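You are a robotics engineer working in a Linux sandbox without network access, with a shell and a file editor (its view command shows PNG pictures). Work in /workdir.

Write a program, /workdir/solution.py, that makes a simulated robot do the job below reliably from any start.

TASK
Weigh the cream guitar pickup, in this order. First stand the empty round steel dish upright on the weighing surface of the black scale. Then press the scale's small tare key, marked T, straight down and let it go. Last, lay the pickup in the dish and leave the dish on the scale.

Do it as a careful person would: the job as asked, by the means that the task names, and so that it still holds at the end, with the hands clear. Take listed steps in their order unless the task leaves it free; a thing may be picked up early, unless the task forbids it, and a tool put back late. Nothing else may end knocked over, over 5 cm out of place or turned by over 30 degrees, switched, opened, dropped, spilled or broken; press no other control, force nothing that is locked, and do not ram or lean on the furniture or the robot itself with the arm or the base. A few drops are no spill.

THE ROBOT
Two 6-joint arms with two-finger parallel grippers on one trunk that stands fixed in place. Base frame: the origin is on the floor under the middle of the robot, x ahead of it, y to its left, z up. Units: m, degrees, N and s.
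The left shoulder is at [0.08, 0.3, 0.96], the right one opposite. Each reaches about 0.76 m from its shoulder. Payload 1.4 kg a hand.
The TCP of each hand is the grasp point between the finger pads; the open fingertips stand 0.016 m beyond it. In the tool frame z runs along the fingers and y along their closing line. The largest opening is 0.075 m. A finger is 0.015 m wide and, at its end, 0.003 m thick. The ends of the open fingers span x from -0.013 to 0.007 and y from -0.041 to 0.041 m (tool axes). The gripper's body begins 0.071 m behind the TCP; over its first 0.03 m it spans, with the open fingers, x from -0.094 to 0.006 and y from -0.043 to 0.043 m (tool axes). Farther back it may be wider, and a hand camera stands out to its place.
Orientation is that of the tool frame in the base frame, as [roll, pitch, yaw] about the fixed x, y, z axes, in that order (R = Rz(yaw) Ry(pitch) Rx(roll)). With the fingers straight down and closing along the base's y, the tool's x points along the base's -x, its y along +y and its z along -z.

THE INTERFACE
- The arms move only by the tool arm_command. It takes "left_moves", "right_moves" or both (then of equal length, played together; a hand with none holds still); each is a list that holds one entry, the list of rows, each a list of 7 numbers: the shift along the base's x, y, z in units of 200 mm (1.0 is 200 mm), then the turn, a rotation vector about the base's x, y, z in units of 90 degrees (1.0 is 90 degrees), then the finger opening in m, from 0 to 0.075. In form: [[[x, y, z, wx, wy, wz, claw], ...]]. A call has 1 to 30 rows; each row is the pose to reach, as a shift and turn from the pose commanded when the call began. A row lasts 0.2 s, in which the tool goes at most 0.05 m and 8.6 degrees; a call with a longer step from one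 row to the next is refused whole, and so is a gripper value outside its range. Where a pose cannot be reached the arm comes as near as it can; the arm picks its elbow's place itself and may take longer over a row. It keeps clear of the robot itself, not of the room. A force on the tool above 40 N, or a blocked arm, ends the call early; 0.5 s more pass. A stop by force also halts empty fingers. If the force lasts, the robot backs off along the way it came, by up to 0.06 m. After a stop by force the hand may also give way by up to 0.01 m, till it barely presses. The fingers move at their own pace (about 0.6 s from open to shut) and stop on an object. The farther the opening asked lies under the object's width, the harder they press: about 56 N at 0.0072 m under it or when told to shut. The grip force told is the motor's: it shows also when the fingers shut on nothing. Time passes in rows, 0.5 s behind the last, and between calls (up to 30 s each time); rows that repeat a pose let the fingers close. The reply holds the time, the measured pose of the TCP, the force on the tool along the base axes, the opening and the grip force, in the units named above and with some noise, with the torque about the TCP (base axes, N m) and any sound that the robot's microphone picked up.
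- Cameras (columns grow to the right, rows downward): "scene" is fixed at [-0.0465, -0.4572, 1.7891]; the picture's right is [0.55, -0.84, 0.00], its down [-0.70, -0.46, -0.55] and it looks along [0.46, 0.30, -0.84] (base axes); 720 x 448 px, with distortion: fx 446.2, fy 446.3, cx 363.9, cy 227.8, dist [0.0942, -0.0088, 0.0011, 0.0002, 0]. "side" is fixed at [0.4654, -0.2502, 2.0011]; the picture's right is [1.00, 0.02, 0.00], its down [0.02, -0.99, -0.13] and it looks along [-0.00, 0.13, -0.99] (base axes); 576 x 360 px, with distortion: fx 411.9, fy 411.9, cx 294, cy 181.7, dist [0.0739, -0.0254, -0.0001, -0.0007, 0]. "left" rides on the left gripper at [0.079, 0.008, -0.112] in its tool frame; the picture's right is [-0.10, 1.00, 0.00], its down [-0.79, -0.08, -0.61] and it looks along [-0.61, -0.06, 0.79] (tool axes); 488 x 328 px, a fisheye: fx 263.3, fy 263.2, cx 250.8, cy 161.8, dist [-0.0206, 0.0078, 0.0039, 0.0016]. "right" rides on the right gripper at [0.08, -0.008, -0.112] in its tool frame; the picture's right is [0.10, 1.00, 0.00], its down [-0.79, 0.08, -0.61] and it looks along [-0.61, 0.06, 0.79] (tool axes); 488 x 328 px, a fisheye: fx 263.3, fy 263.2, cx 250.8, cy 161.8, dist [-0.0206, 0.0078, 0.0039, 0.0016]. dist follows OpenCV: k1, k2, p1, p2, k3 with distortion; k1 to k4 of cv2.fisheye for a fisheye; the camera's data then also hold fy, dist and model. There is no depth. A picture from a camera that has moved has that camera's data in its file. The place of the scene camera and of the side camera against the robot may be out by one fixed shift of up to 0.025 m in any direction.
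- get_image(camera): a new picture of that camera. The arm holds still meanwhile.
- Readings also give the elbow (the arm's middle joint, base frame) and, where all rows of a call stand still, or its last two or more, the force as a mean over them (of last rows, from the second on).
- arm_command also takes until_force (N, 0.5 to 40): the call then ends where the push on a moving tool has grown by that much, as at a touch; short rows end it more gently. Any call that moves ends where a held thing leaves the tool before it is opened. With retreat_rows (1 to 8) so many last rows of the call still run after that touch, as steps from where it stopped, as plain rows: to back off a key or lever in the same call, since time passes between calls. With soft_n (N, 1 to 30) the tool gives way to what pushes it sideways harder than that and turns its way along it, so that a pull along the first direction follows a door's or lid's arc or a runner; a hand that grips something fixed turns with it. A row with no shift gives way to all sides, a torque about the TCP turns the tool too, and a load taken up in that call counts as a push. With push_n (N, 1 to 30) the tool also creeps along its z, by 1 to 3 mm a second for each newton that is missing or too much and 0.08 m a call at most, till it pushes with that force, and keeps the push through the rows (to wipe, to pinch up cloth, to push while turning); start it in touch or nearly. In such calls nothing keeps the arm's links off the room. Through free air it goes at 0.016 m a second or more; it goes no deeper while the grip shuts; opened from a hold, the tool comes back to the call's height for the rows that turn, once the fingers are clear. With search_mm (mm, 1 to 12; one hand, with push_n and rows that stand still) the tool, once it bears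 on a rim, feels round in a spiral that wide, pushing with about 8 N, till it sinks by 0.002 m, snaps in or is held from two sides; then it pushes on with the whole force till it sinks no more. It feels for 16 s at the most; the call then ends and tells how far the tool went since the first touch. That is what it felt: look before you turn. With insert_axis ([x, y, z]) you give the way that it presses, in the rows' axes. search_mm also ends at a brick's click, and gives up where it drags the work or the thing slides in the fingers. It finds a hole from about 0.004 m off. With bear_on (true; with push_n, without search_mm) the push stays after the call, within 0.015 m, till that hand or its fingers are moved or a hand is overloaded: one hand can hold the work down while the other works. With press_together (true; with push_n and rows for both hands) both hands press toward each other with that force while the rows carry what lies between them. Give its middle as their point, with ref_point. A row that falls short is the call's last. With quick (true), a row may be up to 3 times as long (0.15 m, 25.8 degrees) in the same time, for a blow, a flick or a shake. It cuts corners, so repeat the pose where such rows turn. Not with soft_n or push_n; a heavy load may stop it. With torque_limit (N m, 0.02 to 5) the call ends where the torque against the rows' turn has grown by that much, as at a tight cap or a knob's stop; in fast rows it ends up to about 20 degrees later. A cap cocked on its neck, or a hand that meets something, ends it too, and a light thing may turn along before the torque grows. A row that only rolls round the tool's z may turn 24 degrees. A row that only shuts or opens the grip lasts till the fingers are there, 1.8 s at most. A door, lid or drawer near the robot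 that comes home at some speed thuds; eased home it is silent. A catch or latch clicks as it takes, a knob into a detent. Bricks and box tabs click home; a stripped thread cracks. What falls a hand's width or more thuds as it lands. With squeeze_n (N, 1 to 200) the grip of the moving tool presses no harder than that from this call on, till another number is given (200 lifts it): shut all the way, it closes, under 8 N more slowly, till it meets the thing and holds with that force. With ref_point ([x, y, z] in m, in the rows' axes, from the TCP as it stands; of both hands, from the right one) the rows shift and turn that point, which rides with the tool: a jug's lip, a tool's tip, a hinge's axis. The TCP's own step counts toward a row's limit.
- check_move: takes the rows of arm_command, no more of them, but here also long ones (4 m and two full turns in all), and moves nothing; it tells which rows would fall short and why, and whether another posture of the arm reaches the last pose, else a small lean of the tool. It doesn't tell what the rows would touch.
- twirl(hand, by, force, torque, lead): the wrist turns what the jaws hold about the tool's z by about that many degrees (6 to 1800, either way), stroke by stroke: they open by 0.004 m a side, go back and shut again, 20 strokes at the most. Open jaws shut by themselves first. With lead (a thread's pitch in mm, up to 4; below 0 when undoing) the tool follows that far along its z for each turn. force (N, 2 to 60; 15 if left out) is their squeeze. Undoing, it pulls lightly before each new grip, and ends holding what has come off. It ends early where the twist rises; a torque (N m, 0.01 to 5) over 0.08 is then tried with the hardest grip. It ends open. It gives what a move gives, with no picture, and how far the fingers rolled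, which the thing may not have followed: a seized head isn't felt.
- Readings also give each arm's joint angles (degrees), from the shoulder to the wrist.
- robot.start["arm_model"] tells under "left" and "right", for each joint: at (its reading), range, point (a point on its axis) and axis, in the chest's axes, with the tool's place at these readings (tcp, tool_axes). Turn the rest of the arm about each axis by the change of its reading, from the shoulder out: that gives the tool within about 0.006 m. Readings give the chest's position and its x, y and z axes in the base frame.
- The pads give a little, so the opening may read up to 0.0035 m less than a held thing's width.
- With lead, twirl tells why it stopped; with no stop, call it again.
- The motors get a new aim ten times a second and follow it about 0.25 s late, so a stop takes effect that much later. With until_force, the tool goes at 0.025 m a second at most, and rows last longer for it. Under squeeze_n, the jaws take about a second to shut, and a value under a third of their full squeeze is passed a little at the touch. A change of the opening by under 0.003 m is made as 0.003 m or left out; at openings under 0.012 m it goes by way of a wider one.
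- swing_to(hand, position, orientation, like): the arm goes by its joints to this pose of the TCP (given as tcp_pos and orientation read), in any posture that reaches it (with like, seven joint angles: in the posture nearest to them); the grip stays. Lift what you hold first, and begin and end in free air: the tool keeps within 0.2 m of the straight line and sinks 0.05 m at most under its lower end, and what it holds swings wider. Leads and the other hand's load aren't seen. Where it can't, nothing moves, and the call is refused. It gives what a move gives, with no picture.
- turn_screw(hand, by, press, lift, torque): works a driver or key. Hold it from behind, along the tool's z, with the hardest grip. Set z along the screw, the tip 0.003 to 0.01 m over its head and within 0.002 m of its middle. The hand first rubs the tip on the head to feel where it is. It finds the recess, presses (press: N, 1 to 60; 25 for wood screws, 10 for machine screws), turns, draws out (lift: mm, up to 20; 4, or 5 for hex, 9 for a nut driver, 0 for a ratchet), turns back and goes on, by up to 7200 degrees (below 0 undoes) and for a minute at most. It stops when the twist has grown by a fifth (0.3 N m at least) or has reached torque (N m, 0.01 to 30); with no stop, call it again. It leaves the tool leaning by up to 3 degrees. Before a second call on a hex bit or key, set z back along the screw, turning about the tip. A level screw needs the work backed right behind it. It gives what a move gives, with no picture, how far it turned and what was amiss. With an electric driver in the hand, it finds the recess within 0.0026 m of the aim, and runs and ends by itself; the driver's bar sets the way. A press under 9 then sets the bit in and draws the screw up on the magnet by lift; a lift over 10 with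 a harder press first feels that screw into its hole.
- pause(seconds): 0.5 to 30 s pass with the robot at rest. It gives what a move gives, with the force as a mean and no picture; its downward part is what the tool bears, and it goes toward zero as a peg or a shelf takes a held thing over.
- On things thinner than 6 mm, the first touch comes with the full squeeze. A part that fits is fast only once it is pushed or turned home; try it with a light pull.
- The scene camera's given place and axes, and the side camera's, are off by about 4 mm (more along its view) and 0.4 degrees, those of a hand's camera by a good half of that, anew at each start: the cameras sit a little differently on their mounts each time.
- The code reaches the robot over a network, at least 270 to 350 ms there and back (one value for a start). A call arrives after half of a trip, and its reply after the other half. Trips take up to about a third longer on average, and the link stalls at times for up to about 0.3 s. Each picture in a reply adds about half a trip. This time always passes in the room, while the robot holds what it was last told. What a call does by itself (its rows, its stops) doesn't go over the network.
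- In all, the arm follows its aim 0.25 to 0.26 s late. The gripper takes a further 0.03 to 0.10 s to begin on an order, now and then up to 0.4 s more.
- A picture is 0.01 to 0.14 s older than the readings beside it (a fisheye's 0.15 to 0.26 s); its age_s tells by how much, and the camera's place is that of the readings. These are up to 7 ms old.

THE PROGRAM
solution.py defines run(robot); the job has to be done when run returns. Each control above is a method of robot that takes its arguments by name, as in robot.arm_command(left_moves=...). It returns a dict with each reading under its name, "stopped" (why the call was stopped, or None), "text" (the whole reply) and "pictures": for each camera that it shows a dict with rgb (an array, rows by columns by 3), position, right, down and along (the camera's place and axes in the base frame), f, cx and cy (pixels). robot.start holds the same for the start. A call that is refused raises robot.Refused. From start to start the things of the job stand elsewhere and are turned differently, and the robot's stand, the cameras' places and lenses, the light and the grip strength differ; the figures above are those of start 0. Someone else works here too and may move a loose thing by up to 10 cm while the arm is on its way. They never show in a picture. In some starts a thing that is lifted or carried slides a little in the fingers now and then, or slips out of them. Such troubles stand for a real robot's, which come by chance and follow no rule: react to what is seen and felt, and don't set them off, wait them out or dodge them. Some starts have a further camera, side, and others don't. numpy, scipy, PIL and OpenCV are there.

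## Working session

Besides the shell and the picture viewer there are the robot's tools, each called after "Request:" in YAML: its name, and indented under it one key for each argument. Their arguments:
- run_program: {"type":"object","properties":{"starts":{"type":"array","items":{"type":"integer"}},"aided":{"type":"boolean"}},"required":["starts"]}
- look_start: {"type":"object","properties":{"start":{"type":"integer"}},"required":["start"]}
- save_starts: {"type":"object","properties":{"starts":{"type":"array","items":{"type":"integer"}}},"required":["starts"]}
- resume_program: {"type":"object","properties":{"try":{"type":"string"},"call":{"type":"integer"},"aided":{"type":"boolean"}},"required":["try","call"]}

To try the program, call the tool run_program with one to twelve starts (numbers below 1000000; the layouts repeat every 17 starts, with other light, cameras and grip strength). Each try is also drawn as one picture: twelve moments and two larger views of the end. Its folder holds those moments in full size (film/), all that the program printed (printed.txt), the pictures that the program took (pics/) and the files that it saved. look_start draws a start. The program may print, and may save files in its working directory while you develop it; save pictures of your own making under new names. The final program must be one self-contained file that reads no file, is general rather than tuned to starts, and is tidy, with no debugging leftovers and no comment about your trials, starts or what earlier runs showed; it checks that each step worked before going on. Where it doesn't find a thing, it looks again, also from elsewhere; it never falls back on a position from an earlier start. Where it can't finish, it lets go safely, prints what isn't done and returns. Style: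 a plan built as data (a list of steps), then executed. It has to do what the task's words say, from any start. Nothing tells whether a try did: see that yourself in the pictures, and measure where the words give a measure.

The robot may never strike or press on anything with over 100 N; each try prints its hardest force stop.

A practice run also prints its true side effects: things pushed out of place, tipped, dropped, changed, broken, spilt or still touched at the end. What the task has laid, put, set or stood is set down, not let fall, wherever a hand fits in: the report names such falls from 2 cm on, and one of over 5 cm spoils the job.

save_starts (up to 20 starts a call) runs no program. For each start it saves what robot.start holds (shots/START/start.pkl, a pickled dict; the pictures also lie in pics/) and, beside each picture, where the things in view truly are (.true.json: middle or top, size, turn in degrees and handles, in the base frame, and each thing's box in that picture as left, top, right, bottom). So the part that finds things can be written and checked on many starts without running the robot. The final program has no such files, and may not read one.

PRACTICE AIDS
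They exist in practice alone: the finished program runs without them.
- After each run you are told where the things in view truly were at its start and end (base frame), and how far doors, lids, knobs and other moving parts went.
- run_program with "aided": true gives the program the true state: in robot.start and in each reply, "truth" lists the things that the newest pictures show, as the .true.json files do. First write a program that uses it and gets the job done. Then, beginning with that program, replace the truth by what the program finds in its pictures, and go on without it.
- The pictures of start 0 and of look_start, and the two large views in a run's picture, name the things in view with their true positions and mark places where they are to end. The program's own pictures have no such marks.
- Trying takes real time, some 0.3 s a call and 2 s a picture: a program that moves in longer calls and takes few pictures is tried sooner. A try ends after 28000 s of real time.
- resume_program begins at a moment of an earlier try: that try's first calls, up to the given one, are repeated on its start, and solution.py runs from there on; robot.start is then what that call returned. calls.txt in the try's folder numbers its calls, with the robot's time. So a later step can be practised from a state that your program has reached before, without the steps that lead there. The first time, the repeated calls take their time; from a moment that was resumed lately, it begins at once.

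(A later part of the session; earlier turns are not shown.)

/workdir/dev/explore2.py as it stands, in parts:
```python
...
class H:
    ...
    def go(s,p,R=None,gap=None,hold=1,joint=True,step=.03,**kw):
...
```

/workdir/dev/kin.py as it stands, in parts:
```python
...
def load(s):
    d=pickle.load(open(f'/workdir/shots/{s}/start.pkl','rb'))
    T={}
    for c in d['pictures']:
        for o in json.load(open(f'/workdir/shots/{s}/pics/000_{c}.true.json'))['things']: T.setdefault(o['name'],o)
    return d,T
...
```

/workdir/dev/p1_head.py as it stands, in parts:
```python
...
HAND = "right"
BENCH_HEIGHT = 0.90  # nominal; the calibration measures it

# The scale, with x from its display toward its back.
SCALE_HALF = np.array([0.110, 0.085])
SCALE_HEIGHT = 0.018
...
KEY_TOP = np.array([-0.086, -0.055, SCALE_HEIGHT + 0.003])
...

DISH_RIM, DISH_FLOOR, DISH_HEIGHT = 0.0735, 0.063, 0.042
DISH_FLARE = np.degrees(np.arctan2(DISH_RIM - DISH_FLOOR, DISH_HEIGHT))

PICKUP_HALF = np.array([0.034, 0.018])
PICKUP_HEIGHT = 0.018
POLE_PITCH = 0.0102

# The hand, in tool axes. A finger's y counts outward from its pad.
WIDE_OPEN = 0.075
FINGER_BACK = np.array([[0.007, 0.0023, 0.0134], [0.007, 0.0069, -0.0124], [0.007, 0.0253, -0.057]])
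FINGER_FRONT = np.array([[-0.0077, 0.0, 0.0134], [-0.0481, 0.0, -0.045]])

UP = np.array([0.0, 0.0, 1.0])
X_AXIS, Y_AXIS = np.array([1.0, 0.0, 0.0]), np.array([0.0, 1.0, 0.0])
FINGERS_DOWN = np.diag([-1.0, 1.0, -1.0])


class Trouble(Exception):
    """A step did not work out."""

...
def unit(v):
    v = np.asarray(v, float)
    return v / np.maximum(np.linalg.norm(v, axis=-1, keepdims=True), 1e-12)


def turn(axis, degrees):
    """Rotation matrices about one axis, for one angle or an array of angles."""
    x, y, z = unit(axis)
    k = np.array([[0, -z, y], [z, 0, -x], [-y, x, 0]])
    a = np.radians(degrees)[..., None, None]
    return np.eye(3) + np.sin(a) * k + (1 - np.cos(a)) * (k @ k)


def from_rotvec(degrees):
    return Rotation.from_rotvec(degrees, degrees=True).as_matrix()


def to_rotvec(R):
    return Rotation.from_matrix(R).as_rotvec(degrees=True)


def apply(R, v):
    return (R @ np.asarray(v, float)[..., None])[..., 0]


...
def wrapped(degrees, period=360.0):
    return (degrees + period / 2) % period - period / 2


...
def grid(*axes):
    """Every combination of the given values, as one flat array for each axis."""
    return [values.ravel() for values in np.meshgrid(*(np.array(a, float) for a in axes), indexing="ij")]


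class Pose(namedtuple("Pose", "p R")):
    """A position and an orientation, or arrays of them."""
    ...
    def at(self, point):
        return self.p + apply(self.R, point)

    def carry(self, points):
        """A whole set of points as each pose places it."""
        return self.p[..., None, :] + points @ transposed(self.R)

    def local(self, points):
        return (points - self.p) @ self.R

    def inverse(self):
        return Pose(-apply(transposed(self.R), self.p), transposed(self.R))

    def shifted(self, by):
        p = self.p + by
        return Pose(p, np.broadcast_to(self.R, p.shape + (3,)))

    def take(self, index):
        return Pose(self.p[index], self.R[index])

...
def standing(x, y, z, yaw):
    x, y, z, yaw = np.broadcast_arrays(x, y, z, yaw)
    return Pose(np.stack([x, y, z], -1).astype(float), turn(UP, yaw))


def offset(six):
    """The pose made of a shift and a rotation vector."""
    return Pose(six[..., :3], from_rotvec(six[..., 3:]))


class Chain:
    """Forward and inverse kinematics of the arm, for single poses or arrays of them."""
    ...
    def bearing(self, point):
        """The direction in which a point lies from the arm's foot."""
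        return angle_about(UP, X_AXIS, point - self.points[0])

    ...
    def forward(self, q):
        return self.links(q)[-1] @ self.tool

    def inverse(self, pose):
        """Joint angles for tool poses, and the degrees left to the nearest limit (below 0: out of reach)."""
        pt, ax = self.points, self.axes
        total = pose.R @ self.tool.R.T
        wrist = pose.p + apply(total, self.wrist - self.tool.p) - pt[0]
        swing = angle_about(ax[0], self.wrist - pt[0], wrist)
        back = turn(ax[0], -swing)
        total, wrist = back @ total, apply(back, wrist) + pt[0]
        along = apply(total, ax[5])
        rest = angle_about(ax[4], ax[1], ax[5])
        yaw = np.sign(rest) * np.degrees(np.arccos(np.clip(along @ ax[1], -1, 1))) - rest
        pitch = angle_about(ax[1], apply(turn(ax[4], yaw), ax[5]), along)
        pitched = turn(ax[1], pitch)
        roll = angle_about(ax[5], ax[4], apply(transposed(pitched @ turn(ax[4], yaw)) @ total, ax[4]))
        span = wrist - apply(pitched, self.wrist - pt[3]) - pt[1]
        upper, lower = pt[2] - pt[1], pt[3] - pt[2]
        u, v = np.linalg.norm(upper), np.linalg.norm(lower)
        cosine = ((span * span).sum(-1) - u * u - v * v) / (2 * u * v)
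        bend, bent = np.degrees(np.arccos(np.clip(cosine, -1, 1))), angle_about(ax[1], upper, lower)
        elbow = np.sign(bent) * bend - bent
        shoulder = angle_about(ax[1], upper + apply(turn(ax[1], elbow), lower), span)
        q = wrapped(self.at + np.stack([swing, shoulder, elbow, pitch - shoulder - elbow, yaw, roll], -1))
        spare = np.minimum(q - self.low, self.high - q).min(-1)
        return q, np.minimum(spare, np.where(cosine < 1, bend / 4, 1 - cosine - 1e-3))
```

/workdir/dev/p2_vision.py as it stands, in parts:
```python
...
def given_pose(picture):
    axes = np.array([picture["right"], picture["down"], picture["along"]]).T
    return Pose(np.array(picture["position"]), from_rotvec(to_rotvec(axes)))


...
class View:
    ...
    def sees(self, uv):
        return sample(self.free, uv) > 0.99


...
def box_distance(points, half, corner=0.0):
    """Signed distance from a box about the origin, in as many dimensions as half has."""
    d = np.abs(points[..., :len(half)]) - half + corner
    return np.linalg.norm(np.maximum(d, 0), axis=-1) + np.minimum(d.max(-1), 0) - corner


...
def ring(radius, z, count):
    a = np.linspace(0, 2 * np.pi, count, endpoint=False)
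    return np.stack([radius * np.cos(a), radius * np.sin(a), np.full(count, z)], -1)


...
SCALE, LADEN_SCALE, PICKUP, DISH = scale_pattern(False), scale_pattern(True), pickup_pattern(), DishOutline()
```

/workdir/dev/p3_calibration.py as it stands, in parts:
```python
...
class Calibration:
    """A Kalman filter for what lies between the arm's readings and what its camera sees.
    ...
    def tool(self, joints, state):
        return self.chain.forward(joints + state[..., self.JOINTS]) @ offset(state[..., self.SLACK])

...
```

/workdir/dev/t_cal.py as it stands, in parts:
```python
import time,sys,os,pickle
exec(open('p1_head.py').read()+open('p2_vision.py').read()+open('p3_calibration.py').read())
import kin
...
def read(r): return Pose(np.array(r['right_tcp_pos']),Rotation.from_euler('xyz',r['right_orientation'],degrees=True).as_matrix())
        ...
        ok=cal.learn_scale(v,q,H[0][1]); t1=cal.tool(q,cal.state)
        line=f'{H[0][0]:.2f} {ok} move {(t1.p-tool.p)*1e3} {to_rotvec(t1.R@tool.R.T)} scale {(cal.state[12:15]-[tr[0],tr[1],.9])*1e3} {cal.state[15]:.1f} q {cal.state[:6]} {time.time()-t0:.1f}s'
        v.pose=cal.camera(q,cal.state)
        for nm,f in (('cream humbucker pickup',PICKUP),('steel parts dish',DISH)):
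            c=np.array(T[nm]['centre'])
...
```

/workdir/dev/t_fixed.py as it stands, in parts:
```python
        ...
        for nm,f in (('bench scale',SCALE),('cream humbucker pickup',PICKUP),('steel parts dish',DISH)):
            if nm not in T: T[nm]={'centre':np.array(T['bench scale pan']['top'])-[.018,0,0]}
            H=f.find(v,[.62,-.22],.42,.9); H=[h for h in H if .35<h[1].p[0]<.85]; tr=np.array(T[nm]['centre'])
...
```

```bash
cd /workdir/dev; python3 - <<'E'
s=open('p1_head.py').read()
s=s.replace('''    def inverse(self, pose):
        """Joint angles for tool poses, and the degrees left to the nearest limit (below 0: out of reach)."""''','''    def inverse(self, pose, offsets=0.0):
        """Joint angles for tool poses, and the degrees left to the nearest limit (below 0: out of reach)."""''')
s=s.replace('''        q = wrapped(self.at + np.stack([swing, shoulder, elbow, pitch - shoulder - elbow, yaw, roll], -1))''','''        q = wrapped(self.at + np.stack([swing, shoulder, elbow, pitch - shoulder - elbow, yaw, roll], -1) - offsets)''')
s=s.replace('''FINGER_FRONT = np.array([[-0.0077, 0.0, 0.0134], [-0.0481, 0.0, -0.045]])
''','''FINGER_FRONT = np.array([[-0.0077, 0.0, 0.0134], [-0.0481, 0.0, -0.045]])
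FINGER_SECTIONS = [((-0.006, 0.007), (0, 0.003), (0.016,)), ((-0.026, 0.007), (0, 0.007), (-0.0124,)),
                   ((-0.056, 0.007), (0, 0.025), (-0.057,))]
FINGERTIP = np.array([0.005, 0.0, 0.016])
BODY = (-0.094, -0.044, 0.006), (-0.055, 0, 0.055), (-0.057, -0.10)
CAMERA = (0.066, 0.096), (-0.023, 0.007), (-0.10, -0.13)
CAMERA_STALK = (0.02, 0.04), (-0.015, 0.01), (-0.10, -0.13)
WRIST = (-0.15, -0.08, -0.01), (-0.035, 0.035), (-0.14, -0.21)  # does not roll with the tool
''')
open('p1_head.py','w').write(s)
E
cat > p4_arm.py <<'E'


# ---------------------------------------------------------------- the arm

def lattice(spans):
    return np.stack(grid(*spans), -1)


def finger_sections(opening, side):
    return [(lattice(section) + Y_AXIS * opening / 2) * [1, side, 1] for section in FINGER_SECTIONS]


def hand_parts(opening):
    """The corners of the convex parts of the hand that its camera sees."""
    fingers = [finger_sections(opening, side) for side in (-1, 1)]
    return [np.vstack(finger[i:i + 2]) for finger in fingers for i in (0, 1)] + [lattice(BODY)]


def hand_points(opening):
    """Points all over the hand, for judging clearance."""
    fingers = [finger_sections(opening, side) for side in (-1, 1)]
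    edges = [np.linspace(finger[i], finger[i + 1], 7).reshape(-1, 3) for finger in fingers for i in (0, 1)]
    return np.vstack(edges + [lattice(part) for part in (BODY, CAMERA, CAMERA_STALK)])


def between(a, b, fractions):
    """Poses on the straight way from a to b."""
    t = np.asarray(fractions, float)[:, None]
    return Pose(a.p + t * (b.p - a.p), from_rotvec(t * to_rotvec(b.R @ a.R.T)) @ a.R)


def apart(a, b):
    """The distance and the angle between poses."""
    cosine = (np.sum(a.R * b.R, axis=(-1, -2)) - 1) / 2
    return np.linalg.norm(a.p - b.p, axis=-1), np.degrees(np.arccos(np.clip(cosine, -1, 1)))


def fractions(a, b, step=0.025):
    """How to divide the way from a to b into rows."""
    distance, angle = apart(a, b)
    count = int(max(distance / step, angle / 5)) + 1
    return np.arange(1, count + 1) / count


class Arm:
    """The working arm, in true poses: the calibration turns them into readings and back."""

    ROWS = 28

    def __init__(self, robot):
        self.robot, self.reading = robot, robot.start
        self.chain = Chain(robot.start)
        mount = self.read_pose.inverse() @ given_pose(robot.start["pictures"][HAND])
        self.calibration = Calibration(self.chain, mount)
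        self.opening = WIDE_OPEN

    @property
    def read_pose(self):
        angles = self.reading[HAND + "_orientation"]
        return Pose(np.array(self.reading[HAND + "_tcp_pos"]),
                    Rotation.from_euler("xyz", angles, degrees=True).as_matrix())

    @property
    def joints(self):
        return self.chain.inverse(self.read_pose)[0]

    @property
    def pose(self):
        return self.calibration.tool(self.joints, self.calibration.state)

    @property
    def camera(self):
        return self.calibration.camera(self.joints, self.calibration.state)

    @property
    def gap(self):
        return self.reading[HAND + "_finger_gap"]

    @property
    def push(self):
        """The upward force on the tool, with the joints' friction in it."""
        return self.reading[HAND + "_ft_force"][2]

    def solve(self, poses):
        """The joint readings at which the tool has these poses, and the degrees left to a limit."""
        state = self.calibration.state
        return self.chain.inverse(poses @ offset(state[Calibration.SLACK]).inverse(), state[Calibration.JOINTS])

    def command(self, rows, **options):
        """One call; tells whether it ran to its end."""
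        rows = np.column_stack([rows, np.full(len(rows), self.opening)])
        self.reading = self.robot.arm_command(**{HAND + "_moves": [rows.tolist()]}, **options)
        return self.reading["stopped"] is None

    def follow(self, poses, **options):
        """Go along poses. Rows count from the reading, so each call also makes up for the arm's lag."""
        goals = self.chain.forward(self.solve(poses)[0])
        for first in range(0, len(goals.p), self.ROWS):
            part, now = goals.take(slice(first, first + self.ROWS)), self.read_pose
            rows = np.hstack([(part.p - now.p) / 0.2, to_rotvec(part.R @ now.R.T) / 90])
            if not self.command(np.vstack([rows, rows[[-1, -1]]]), **options):
                return False
        return True

    def move(self, goal, step=0.025, **options):
        """Go straight to a pose."""
        return self.follow(between(self.pose, goal, fractions(self.pose, goal, step)), **options)

    def settle(self, goal, tolerance=0.0015, **options):
        """Go straight to a pose and make up for sag and friction; tells whether the tool got there."""
        for _ in range(5):
            distance, angle = apart(self.pose, goal)
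            if max(distance, 0.001 * angle) < tolerance:
                return True
            if not self.move(goal, 0.012, **options):
                return False
        return apart(self.pose, goal)[0] < 3 * tolerance

    def nudge(self, shift, rows=2, **options):
        """Shift the command, whatever the reading is."""
        shifts = np.linspace(0, shift, rows + 1)[[*range(1, rows + 1), rows, rows]]
        return self.command(np.hstack([shifts / 0.2, 0 * shifts]), **options)

    def grip(self, opening, **options):
        self.opening = opening
        self.command(np.zeros((5, 6)), **options)
E
cat > p5_room.py <<'E'


# ---------------------------------------------------------------- the bench and what stands on it

DISH_POINTS = np.vstack([ring(DISH_RIM, DISH_HEIGHT, 24), ring(DISH_FLOOR, 0, 24)])
PICKUP_POINTS = np.vstack([lattice([np.linspace(-1, 1, 5) * PICKUP_HALF[0], np.array([-1, 1]) * PICKUP_HALF[1],
                                    (0, PICKUP_HEIGHT)]), lattice([(-PICKUP_TABS, PICKUP_TABS), (0,), (0,)])])


def scale_distance(points):
    return box_distance(points, np.append(SCALE_HALF, KEY_TOP[2]))


def dish_distance(points):
    """Distance from the dish's wall and floor."""
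    section = np.stack([np.hypot(points[..., 0], points[..., 1]) - DISH_FLOOR, points[..., 2]], -1)
    wall = np.array([DISH_RIM - DISH_FLOOR, DISH_HEIGHT])
    nearest = np.clip(section @ wall / (wall @ wall), 0, 1)[..., None] * wall
    floor = np.hypot(np.maximum(section[..., 0], 0), np.maximum(section[..., 1] - DISH_THICKNESS, 0))
    return np.minimum(np.linalg.norm(section - nearest, axis=-1), floor)


def pickup_distance(points):
    return box_distance(points, np.append(PICKUP_HALF, PICKUP_HEIGHT))


Thing = namedtuple("Thing", "finder least_score points distance")
THINGS = {
    "scale": Thing(SCALE, 0.6, lattice([np.array([-1, 1]) * half for half in SCALE_HALF] + [(0,)]), scale_distance),
    "dish": Thing(DISH, 0.36, DISH_POINTS, dish_distance),
    "pickup": Thing(PICKUP, 0.7, PICKUP_POINTS, pickup_distance),
}


class Room:
    """Where the things are believed to be. What lies behind them is unknown, so the hand keeps out of there."""

    def __init__(self):
        self.bench = BENCH_HEIGHT
        self.poses = {}
        self.depth = 0.0  # how far ahead the bench is known to be free

    def put(self, name, pose):
        self.poses[name] = pose
        if name != "scale" and pose.p[2] < self.bench + SCALE_HEIGHT / 2:
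            self.depth = max(self.depth, pose.carry(THINGS[name].points)[:, 0].max())

    def support(self, point):
        """The height of what a thing at this place stands on."""
        on_scale = "scale" in self.poses and box_distance(self.poses["scale"].local(point), SCALE_HALF) < 0
        return self.bench + SCALE_HEIGHT * on_scale

    def room_ahead(self, points):
        room = max(self.depth, NEAR_DEPTH) - points[..., 0]
        if "scale" in self.poses:
            room = np.maximum(room, -box_distance(self.poses["scale"].local(points), SCALE_HALF + 0.02))
        return room

    def crowding(self, points, margins, ignore):
        """0 where all points keep their margins, 1 where one touches something."""
        distances = [THINGS[name].distance(pose.local(points))
                     for name, pose in self.poses.items() if name not in ignore]
        if "bench" not in ignore:
            distances.append(points[..., 2] - self.bench)
        distances.append(self.room_ahead(points) + margins)
        return np.maximum(1 - np.min(distances, axis=0) / margins, 0).max(-1)


# ---------------------------------------------------------------- choosing poses

def leaning(tilt=0.0, side=0.0, roll=0.0):
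    """Fingers down, rolled about themselves, then leant sideways and tilted toward +x."""
    return turn(Y_AXIS, -tilt) @ turn(X_AXIS, side) @ turn(UP, roll) @ FINGERS_DOWN


def raised(poses, height):
    """Poses drawn back, half upward and half along the fingers, till they are that much higher."""
    way = UP - poses.R[..., 2]
    return poses.shifted(way * height / way[..., 2:])


def stacked(*poses):
    return Pose(np.stack([pose.p for pose in poses]), np.stack([pose.R for pose in poses]))


class Planner:
    """Picks tool poses from candidates. A strain of 0 is comfortable; from 1 on a pose is impossible."""

    def __init__(self, arm, room):
        self.arm, self.room = arm, room

    def strain(self, poses, opening, margin, ignore=(), load=None):
        """How near poses come to the arm's limits or to things; load is the points of a held thing."""
        joints, spare = self.arm.solve(poses)
        strain = np.maximum(1 - spare / 5, 0)
        able = strain < 1
        hand = hand_points(opening) if load is None else np.vstack([hand_points(opening), load])
        wrist = self.arm.chain.forward(joints[able] * [1, 1, 1, 1, 1, 0]).carry(lattice(WRIST))
        margins = margin + 0.04 * np.linalg.norm(np.vstack([hand, lattice(WRIST)]), axis=-1)
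        points = np.concatenate([poses.take(able).carry(hand), wrist], axis=-2)
        strain[able] = np.hypot(strain[able], self.room.crowding(points, margins, ignore))
        return strain

    def approach_strain(self, poses, height, *args, **options):
        """The worst strain on the way down to poses."""
        strain = self.strain(poses, *args, **options)
        for share in (1, 0.6, 0.3):
            able = strain < 1
            strain[able] = np.maximum(strain[able],
                                      self.strain(raised(poses.take(able), share * height), *args, **options))
        return strain

    @staticmethod
    def cost(strain, dislike=0.0):
        return np.where(strain < 0.8, 8 * strain ** 2 + dislike, np.inf)

    @staticmethod
    def best(costs, what):
        if not np.isfinite(costs.min()):
            raise Trouble(f"there is no way to {what}")
        return costs.argmin()

    def facing(self, point):
        return turn(UP, self.arm.chain.bearing(point))

    def way_to(self, goal, opening, ignore=(), load=None):
        """Poses from here to the goal by the joints, arched as much as is needed to stay clear."""
        arm = self.arm
        start, end = arm.joints, arm.solve(goal)[0]
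        count = int(max(apart(arm.pose, goal)[0] / 0.025, np.abs(end - start).sum() / 7,
                        apart(arm.pose, goal)[1] / 5)) + 2
        t = np.linspace(0, 1, count + 1)[1:, None]
        direct = arm.calibration.tool(start + t * (end - start), arm.calibration.state)
        arches = np.array([0, 0.02, 0.04, 0.07])
        ways = [raised(direct, arch * np.sin(np.pi * t)) for arch in arches]
        strains = np.array([np.mean(self.strain(way, opening, 0.025, ignore, load) ** 4) ** 0.25 for way in ways])
        return ways[np.argmin(strains + arches)]

    def viewpoint(self, target, roll):
        """A pose, rolled about as asked, from which the target shows clear of the fingers."""
        tilt, side, rolls, distance = grid(range(0, 50, 5), (-20, -10, 0, 10, 20), roll + np.arange(-45, 46, 15),
                                           (0.23, 0.26))
        R = self.facing(target) @ leaning(tilt, side, rolls)
        mount = self.arm.calibration.given_mount
        sight = mount.R @ unit([0, -0.33, 1])
        poses = Pose(target - apply(R, mount.p + distance[:, None] * sight), R)
        dislike = 3 * (1 + apply(R, sight)[:, 2]) + np.abs(rolls - roll) / 60 + np.abs(side) / 100
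        return poses.take(self.best(self.cost(self.strain(poses, WIDE_OPEN, 0.03), dislike), "look there"))

    def dish_poses(self, dish, hold, ignore):
        """The best tool pose for the dish to be at a pose with this hold, whichever way it is turned; its cost."""
        yaws = np.arange(-90, 91, 10.0)
        turned = turn(UP, self.arm.chain.bearing(dish.p) - dish.yaw + yaws)
        poses = dish @ Pose(np.zeros((len(yaws), 3)), turned) @ hold
        costs = self.cost(self.approach_strain(poses, DISH_HOVER, DISH_OPENING, 0.006, ignore), np.abs(yaws) / 90)
        return poses.take(costs.argmin()), costs.min()

    def dish_grasp(self, dish, goal):
        """A pinch of the dish's wall that serves both where it stands and where it is to go."""
        grasps, costs = [], []
        for roll, lean, extra in zip(*grid((-90, 90), (0, 10, 20, 28), (0, 5))):
            wall = np.array([-DISH_RIM, 0, DISH_HEIGHT]) + 0.011 * leaning(DISH_FLARE)[:, 2]
            hold = Pose(wall, turn(Y_AXIS, -DISH_FLARE - extra) @ turn(UP, roll) @ leaning(lean))
            (grasp, here), (_, there) = (self.dish_poses(pose, hold, ["dish"]) for pose in (dish, goal))
            grasps.append(grasp)
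            costs.append(here + there + abs(lean - 20) / 40 + extra / 4)
        return grasps[self.best(np.array(costs), "take the dish")]

    def key_pose(self, key):
        """A pose that sets the tip of the shut fingers on the key."""
        tilt, roll = grid(range(14, 40, 3), range(-45, 46, 15))
        R = self.facing(key) @ turn(UP, roll) @ leaning(tilt)
        poses = Pose(key - apply(R, FINGERTIP), R)
        strain = self.approach_strain(poses, KEY_HOVER, 0, 0.008, ["scale"])
        return poses.take(self.best(self.cost(strain, tilt / 20 + np.abs(roll) / 60), "reach the key"))

    def pickup_rest(self, dish, hold):
        """The best tool pose for the pickup to lie in the dish with this hold, and its cost."""
        ahead, aside, yaw, tip = grid((-0.012, -0.006, 0, 0.006, 0.012), (-0.008, 0, 0.008), range(-90, 91, 15),
                                      (-6, -3, 0, 3, 6))
        facing = self.facing(dish.p)
        R = facing @ turn(UP, yaw) @ turn(Y_AXIS, -tip)
        lift = DISH_THICKNESS + PICKUP_TABS * np.abs(np.sin(np.radians(tip)))
        poses = Pose(dish.p + np.stack([ahead, aside, lift], -1) @ facing.T, R) @ hold
        strain = self.approach_strain(poses, DISH_CLEARING, PICKUP_RELEASE, 0.005, ["pickup"])
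        dislike = np.hypot(ahead, aside) / 0.015 + np.abs(yaw) / 120 + np.abs(tip) / 4
        costs = self.cost(strain, dislike)
        return poses.take(costs.argmin()), costs.min()

    def pickup_grasp(self, pickup, dish):
        """A grip across the pickup that serves both where it lies and in the dish; None if there is none."""
        flip, skew, cant = grid((0, 180), (-14, -7, 0, 7, 14), (-10, -5, 0, 5, 10))
        grasps, costs = [], []
        for lean, back in zip(*grid((10, 20, 28, 34, 40), (0, 0.007, 0.014))):
            hold = Pose(np.array([-back, 0, PICKUP_GRIP_HEIGHT]), leaning(lean))
            hold = hold.shifted(-apply(hold.R, FINGERTIP))
            R = turn(UP, flip + skew) @ turn(X_AXIS, cant)
            lift = UP * (PICKUP_OPENING / 2 * np.abs(np.sin(np.radians(cant))))[:, None]
            poses = pickup @ Pose(lift, R) @ hold
            strain = self.approach_strain(poses, PICKUP_HOVER, PICKUP_OPENING, 0.002, ["pickup"])
            here = self.cost(strain, (skew / 10) ** 2 + (cant / 6) ** 2 + back / 0.015 + abs(lean - 20) / 30)
            grasps.append(poses.take(here.argmin()))
            costs.append(here.min() + self.pickup_rest(dish, hold)[1] if here.min() < np.inf else np.inf)
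        return grasps[np.argmin(costs)], min(costs)
E
python3 - <<'E'
s=open('/workdir/dev/p1_head.py').read()
s=s.replace('''DISH_RIM, DISH_FLOOR, DISH_HEIGHT = 0.0735, 0.063, 0.042
''','''DISH_RIM, DISH_FLOOR, DISH_HEIGHT, DISH_THICKNESS = 0.0735, 0.063, 0.042, 0.002
''')
s=s.replace('''PICKUP_HEIGHT = 0.018
''','''PICKUP_HEIGHT = 0.018
PICKUP_TABS = 0.0415  # from the middle to the end of a mounting tab
''')
s=s.replace('''
UP = np.array''','''
# How the things are handled.
DISH_OPENING, DISH_HOVER, DISH_CARRY = 0.04, 0.05, 0.04
KEY_HOVER = 0.04
PICKUP_OPENING, PICKUP_RELEASE, PICKUP_HOVER = 0.058, 0.046, 0.05
PICKUP_GRIP_HEIGHT = 0.004  # of the fingertips over the pickup's foot
DISH_CLEARING = DISH_HEIGHT + 0.02

UP = np.array''')
s=s.replace('''BENCH_HEIGHT = 0.90  # nominal; the calibration measures it
''','''BENCH_HEIGHT = 0.90  # nominal; the calibration measures it
NEAR_DEPTH = 0.62  # up to here the bench's front is free
''')
open('/workdir/dev/p1_head.py','w').write(s)
E
cat > t_plan.py <<'E'
import time,sys,os,pickle,types
exec(''.join(open(f).read() for f in ('p1_head.py','p2_vision.py','p3_calibration.py','p4_arm.py','p5_room.py')))
import kin
np.set_printoptions(linewidth=220,suppress=True,precision=3)
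def desc(pl,pose):
    q,sp=pl.arm.solve(pose); z=pl.facing(pose.p).T@pose.R[:,2]
    return f'f{np.degrees(np.arctan2(z[0],-z[2])):3.0f} s{np.degrees(np.arcsin(z[1])):3.0f} r{q[5]:4.0f} sp{sp:3.0f}'
for s in range(17):
    d,T=kin.load(s); arm=Arm(types.SimpleNamespace(start=d)); room=Room(); pl=Planner(arm,room)
    pan=np.array(T['bench scale pan']['top']); room.put('scale',standing(pan[0]-.018,pan[1],.9,0))
    room.put('dish',standing(*T['steel parts dish']['centre'][:2],.9,0)); P=T['cream humbucker pickup']; room.put('pickup',standing(*P['centre'][:2],.9,P['yaw']))
    goal=standing(pan[0],pan[1],.918,0); t0=time.time()
    g=pl.dish_grasp(room.poses['dish'],goal); 
    dish=room.poses['dish']; hold=dish.inverse()@g; az=np.degrees(np.arctan2(-hold.p[1],-hold.p[0])); hold=standing(0,0,0,-az)@hold
    p2,c2=pl.dish_poses(goal,hold,['dish'])
    line=f'{s:2d} dish {desc(pl,g)} -> {desc(pl,p2)} c{c2:.1f}'
    room.put('dish',goal)
    k=pl.key_pose(room.poses['scale'].at(KEY_TOP)); line+=f' | key {desc(pl,k)}'
    g,c=pl.pickup_grasp(room.poses['pickup'],goal); line+=f' | pick c{c:.1f} '
    if c<np.inf:
        pk=room.poses['pickup']; hold=pk.inverse()@g
        if hold.R[0,2]<0: hold=standing(0,0,0,180)@hold
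        p2,c2=pl.pickup_rest(goal,hold); line+=f'{desc(pl,g)} {hold.p*1e3} -> {desc(pl,p2)} c{c2:.1f}'
    v=pl.viewpoint(room.poses['pickup'].p,0); line+=f' | view {desc(pl,v)}'
    print(line,f'{time.time()-t0:.1f}s',flush=True)
E
python3 t_plan.py
```

```text
 0 dish f 19 s-28 r  97 sp 21 -> f 31 s-13 r  58 sp  7 c1.5 | key f 23 s -0 r   0 sp  8 | pick c10.4 f 36 s 21 r -46 sp 10 [-19.89    5.849  24.211] -> f 46 s-12 r   2 sp  7 c2.4 | view f 30 s -0 r   0 sp  5 0.5s
 1 dish f 19 s-28 r  95 sp 13 -> f 28 s-19 r  69 sp  8 c1.4 | key f 23 s  0 r   0 sp  9 | pick cinf  | view f 35 s  0 r  -0 sp  6 0.4s
 2 dish f 14 s-20 r  92 sp 19 -> f 14 s-20 r  92 sp 11 c0.3 | key f 14 s  0 r  -0 sp 11 | pick c6.8 f 31 s-29 r  60 sp 15 [-20.454  -3.381  24.211] -> f 37 s  8 r   4 sp 12 c1.0 | view f 25 s -0 r   0 sp  9 0.9s
 3 dish f 19 s-28 r  96 sp 18 -> f 28 s-19 r  69 sp  8 c1.4 | key f 23 s  0 r   0 sp  9 | pick c5.5 f 15 s 38 r -86 sp 12 [-5.852  3.208 21.924] -> f 46 s -2 r  -2 sp  7 c1.6 | view f 20 s -0 r   0 sp 11 0.7s
 4 dish f 14 s-20 r  92 sp 14 -> f 18 s-17 r  79 sp 10 c0.4 | key f 14 s -0 r   0 sp 10 | pick c2.2 f 33 s -7 r  12 sp 22 [-4.802 -0.    20.061] -> f 40 s -0 r   0 sp 11 c1.5 | view f 15 s -0 r   0 sp 11 1.2s
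 5 dish f 19 s-28 r  96 sp 20 -> f 28 s-19 r  69 sp  9 c1.4 | key f 23 s  0 r  -0 sp  9 | pick c4.7 f 33 s-24 r  37 sp  9 [-20.302  -2.493  19.471] -> f 46 s  5 r  -6 sp 10 c2.5 | view f 30 s  0 r  -0 sp  6 0.6s
 6 dish f 19 s-28 r  95 sp 14 -> f 28 s-19 r  69 sp  8 c1.4 | key f 23 s -0 r   0 sp  9 | pick cinf  | view f 40 s  0 r  -0 sp  7 0.4s
 7 dish f 14 s 28 r -97 sp 21 -> f 19 s 25 r -82 sp  9 c0.4 | key f 17 s  0 r   0 sp 10 | pick c2.6 f 39 s  9 r -13 sp 18 [-6.454  0.    19.471] -> f 46 s -0 r   0 sp 13 c1.5 | view f 25 s -0 r   0 sp 10 0.9s
 8 dish f 18 s-17 r  79 sp  9 -> f 18 s-17 r  79 sp  9 c0.4 | key f 14 s -0 r  -0 sp  9 | pick c2.6 f 37 s 16 r -24 sp 10 [-6.454  0.    19.471] -> f 46 s -0 r  -0 sp 14 c1.5 | view f 30 s -0 r   0 sp  5 1.0s
 9 dish f 14 s-20 r  93 sp 20 -> f 21 s-13 r  67 sp  9 c0.5 | key f 14 s  0 r   0 sp  8 | pick c2.2 f 33 s  7 r -11 sp 21 [-4.802  0.    20.061] -> f 40 s -0 r   0 sp 10 c1.5 | view f 15 s -0 r   0 sp  9 1.0s
10 dish f 14 s-10 r  88 sp 15 -> f 14 s-10 r  88 sp 10 c0.1 | key f 14 s  0 r  -0 sp 11 | pick c2.2 f 30 s 16 r -28 sp 19 [-4.802  0.    20.061] -> f 40 s  0 r  -0 sp 12 c1.5 | view f 15 s  0 r  -0 sp  6 1.3s
11 dish f 19 s-28 r  96 sp 20 -> f 28 s-19 r  69 sp  8 c1.4 | key f 23 s -0 r   0 sp  9 | pick c2.6 f 40 s -6 r   8 sp 18 [-6.454  0.    19.471] -> f 46 s -0 r   0 sp  8 c1.5 | view f 25 s -0 r   0 sp  9 0.7s
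12 dish f 19 s-28 r  96 sp 15 -> f 31 s-13 r  58 sp  7 c1.5 | key f 23 s  0 r  -0 sp  8 | pick c2.6 f 37 s-16 r  23 sp 17 [-6.454  0.    19.471] -> f 46 s -0 r  -0 sp  6 c1.5 | view f 25 s  0 r  -0 sp  9 0.6s
13 dish f 19 s-28 r  95 sp 14 -> f 28 s-19 r  69 sp  8 c1.4 | key f 23 s  0 r  -0 sp  9 | pick c8.8 f 39 s-13 r  32 sp  5 [-12.237  -6.536  24.211] -> f 43 s  7 r   5 sp  7 c1.7 | view f 35 s -0 r   0 sp  6 0.5s
14 dish f 19 s-25 r  82 sp 10 -> f 19 s-25 r  82 sp  9 c0.4 | key f 17 s -0 r   0 sp 10 | pick cinf  | view f 30 s  0 r  -0 sp  8 0.4s
15 dish f 19 s-28 r  95 sp 14 -> f 28 s-19 r  69 sp  9 c1.4 | key f 23 s  0 r   0 sp  9 | pick cinf  | view f 40 s -0 r   0 sp  7 0.4sTraceback (most recent call last):
  File "/workdir/dev/t_plan.py", line 13, in <module>
    g=pl.dish_grasp(room.poses['dish'],goal);
  File "<string>", line 851, in dish_grasp
  File "<string>", line 804, in best
Trouble: there is no way to take the dish
```

```bash
cd /workdir/dev; python3 - <<'E'
s=open('p5_room.py').read()
s=s.replace('''    """Distance from the dish's wall and floor."""''','''    """Distance from the dish's wall."""''')
s=s.replace('''    floor = np.hypot(np.maximum(section[..., 0], 0), np.maximum(section[..., 1] - DISH_THICKNESS, 0))
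    return np.minimum(np.linalg.norm(section - nearest, axis=-1), floor)
''','''    return np.linalg.norm(section - nearest, axis=-1)
''')
s=s.replace("grid((-90, 90), (0, 10, 20, 28), (0, 5))","grid((-90, 90), (10, 20, 28, 35), (0, 4, 8))")
open('p5_room.py','w').write(s)
E
python3 t_plan.py
```

```text
 0 dish f 14 s-35 r 101 sp 17 -> f 34 s-16 r  47 sp  7 c0.8 | key f 23 s -0 r   0 sp  8 | pick c10.4 f 36 s 21 r -46 sp 10 [-19.89    5.849  24.211] -> f 46 s-12 r   2 sp  7 c2.4 | view f 30 s -0 r   0 sp  5 0.4s
 1 dish f 21 s-32 r  84 sp 13 -> f 31 s-22 r  58 sp  8 c0.5 | key f 23 s  0 r   0 sp  9 | pick cinf  | view f 35 s  0 r  -0 sp  6 0.4s
 2 dish f 14 s-20 r  92 sp 19 -> f 14 s-20 r  92 sp 11 c0.3 | key f 14 s  0 r  -0 sp 11 | pick c6.8 f 31 s-29 r  60 sp 15 [-20.454  -3.381  24.211] -> f 37 s  8 r   4 sp 12 c1.0 | view f 25 s -0 r   0 sp  9 0.7s
 3 dish f 14 s-35 r 100 sp 15 -> f 36 s -9 r  36 sp  7 c0.6 | key f 23 s  0 r   0 sp  9 | pick c5.5 f 15 s 38 r -86 sp 12 [-5.852  3.208 21.924] -> f 46 s -2 r  -2 sp  7 c1.6 | view f 20 s -0 r   0 sp 11 0.6s
 4 dish f 14 s-20 r  92 sp 14 -> f 18 s-17 r  79 sp 10 c0.4 | key f 14 s -0 r   0 sp 10 | pick c2.2 f 33 s -7 r  12 sp 22 [-4.802 -0.    20.061] -> f 40 s -0 r   0 sp 11 c1.5 | view f 15 s -0 r   0 sp 11 1.0s
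 5 dish f 14 s-35 r 100 sp 18 -> f 31 s-22 r  58 sp  8 c0.5 | key f 23 s  0 r  -0 sp  9 | pick c4.7 f 33 s-24 r  37 sp  9 [-20.302  -2.493  19.471] -> f 46 s  5 r  -6 sp 10 c2.5 | view f 30 s  0 r  -0 sp  6 0.6s
 6 dish f 21 s-32 r  84 sp 14 -> f 31 s-22 r  58 sp  8 c0.5 | key f 23 s -0 r   0 sp  9 | pick cinf  | view f 40 s  0 r  -0 sp  7 0.4s
 7 dish f 14 s 28 r -97 sp 21 -> f 19 s 25 r -82 sp  9 c0.4 | key f 17 s  0 r   0 sp 10 | pick c2.6 f 39 s  9 r -13 sp 18 [-6.454  0.    19.471] -> f 46 s -0 r   0 sp 13 c1.5 | view f 25 s -0 r   0 sp 10 0.7s
 8 dish f 18 s-17 r  79 sp  9 -> f 18 s-17 r  79 sp  9 c0.4 | key f 14 s -0 r  -0 sp  9 | pick c2.6 f 37 s 16 r -24 sp 10 [-6.454  0.    19.471] -> f 46 s -0 r  -0 sp 14 c1.5 | view f 30 s -0 r   0 sp  5 0.8s
 9 dish f 14 s-20 r  93 sp 20 -> f 21 s-13 r  67 sp  9 c0.5 | key f 14 s  0 r   0 sp  8 | pick c2.2 f 33 s  7 r -11 sp 21 [-4.802  0.    20.061] -> f 40 s -0 r   0 sp 10 c1.5 | view f 15 s -0 r   0 sp  9 1.0s
10 dish f 14 s-10 r  88 sp 15 -> f 14 s-10 r  88 sp 10 c0.1 | key f 14 s  0 r  -0 sp 11 | pick c2.2 f 30 s 16 r -28 sp 19 [-4.802  0.    20.061] -> f 40 s  0 r  -0 sp 12 c1.5 | view f 15 s  0 r  -0 sp  6 1.0s
11 dish f 14 s-35 r 100 sp 18 -> f 31 s-22 r  58 sp  8 c0.5 | key f 23 s -0 r   0 sp  9 | pick c2.6 f 40 s -6 r   8 sp 18 [-6.454  0.    19.471] -> f 46 s -0 r   0 sp  8 c1.5 | view f 25 s -0 r   0 sp  9 0.6s
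12 dish f 14 s-35 r  99 sp 12 -> f 34 s-16 r  47 sp  7 c0.9 | key f 23 s  0 r  -0 sp  8 | pick c2.6 f 37 s-16 r  23 sp 17 [-6.454  0.    19.471] -> f 46 s -0 r  -0 sp  6 c1.5 | view f 25 s  0 r  -0 sp  9 0.6s
13 dish f 21 s-32 r  84 sp 14 -> f 31 s-22 r  58 sp  8 c0.5 | key f 23 s  0 r  -0 sp  9 | pick c8.8 f 39 s-13 r  32 sp  5 [-12.237  -6.536  24.211] -> f 43 s  7 r   5 sp  7 c1.7 | view f 35 s -0 r   0 sp  6 0.4s
14 dish f 19 s-25 r  82 sp 10 -> f 19 s-25 r  82 sp  9 c0.4 | key f 17 s -0 r   0 sp 10 | pick cinf  | view f 30 s  0 r  -0 sp  8 0.4s
15 dish f 21 s-32 r  84 sp 14 -> f 31 s-22 r  58 sp  8 c0.5 | key f 23 s  0 r   0 sp  9 | pick cinf  | view f 40 s -0 r   0 sp  7 0.4s
16 dish f 22 s-35 r 100 sp 18 -> f 37 s-18 r  59 sp  7 c2.1 | key f 29 s  0 r  -0 sp  9 | pick cinf  | view f 35 s  0 r  -0 sp  5 0.4s
```

```bash
cd /workdir/dev; sed -i 's/np.append(SCALE_HALF, KEY_TOP\[2\])/np.append(SCALE_HALF, SCALE_HEIGHT)/; s/DISH_CLEARING, PICKUP_RELEASE, 0.005/DISH_CLEARING, PICKUP_RELEASE, 0.004/' p5_room.py; python3 t_plan.py | cut -d'|' -f3
```

```text
 pick c9.0 f 36 s 21 r -46 sp 10 [-19.89    5.849  24.211] -> f 44 s -2 r -11 sp  6 c1.3 
 pick cinf  
 pick c5.6 f 31 s-29 r  60 sp 15 [-20.454  -3.381  24.211] -> f 40 s  8 r   4 sp 13 c0.4 
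 pick c5.2 f 15 s 38 r -86 sp 12 [-5.852  3.208 21.924] -> f 43 s -3 r  -3 sp  6 c1.5 
 pick c1.1 f 39 s -8 r  12 sp 24 [-6.454  0.    19.471] -> f 40 s -0 r   0 sp 11 c0.1 
 pick c2.9 f 33 s-24 r  37 sp  9 [-20.302  -2.493  19.471] -> f 40 s  5 r  -6 sp  7 c0.5 
 pick cinf  
 pick c1.1 f 39 s  9 r -13 sp 18 [-6.454  0.    19.471] -> f 40 s -0 r   0 sp  9 c0.1 
 pick c1.1 f 37 s 16 r -24 sp 10 [-6.454  0.    19.471] -> f 40 s -0 r  -0 sp 10 c0.1 
 pick c1.1 f 39 s  8 r -11 sp 23 [-6.454  0.    19.471] -> f 40 s -0 r   0 sp 10 c0.1 
 pick c0.9 f 30 s 16 r -28 sp 19 [-4.802  0.    20.061] -> f 34 s  0 r  -0 sp  7 c0.2 
 pick c2.2 f 40 s -6 r   8 sp 18 [-6.454  0.    19.471] -> f 43 s -0 r   0 sp  7 c1.1 
 pick c2.5 f 37 s-16 r  23 sp 17 [-6.454  0.    19.471] -> f 46 s -0 r  -0 sp  6 c1.5 
 pick c7.8 f 39 s-13 r  32 sp  5 [-12.237  -6.536  24.211] -> f 43 s  7 r   5 sp  7 c0.9 
 pick cinf  
 pick cinf  
 pick cinf  
```

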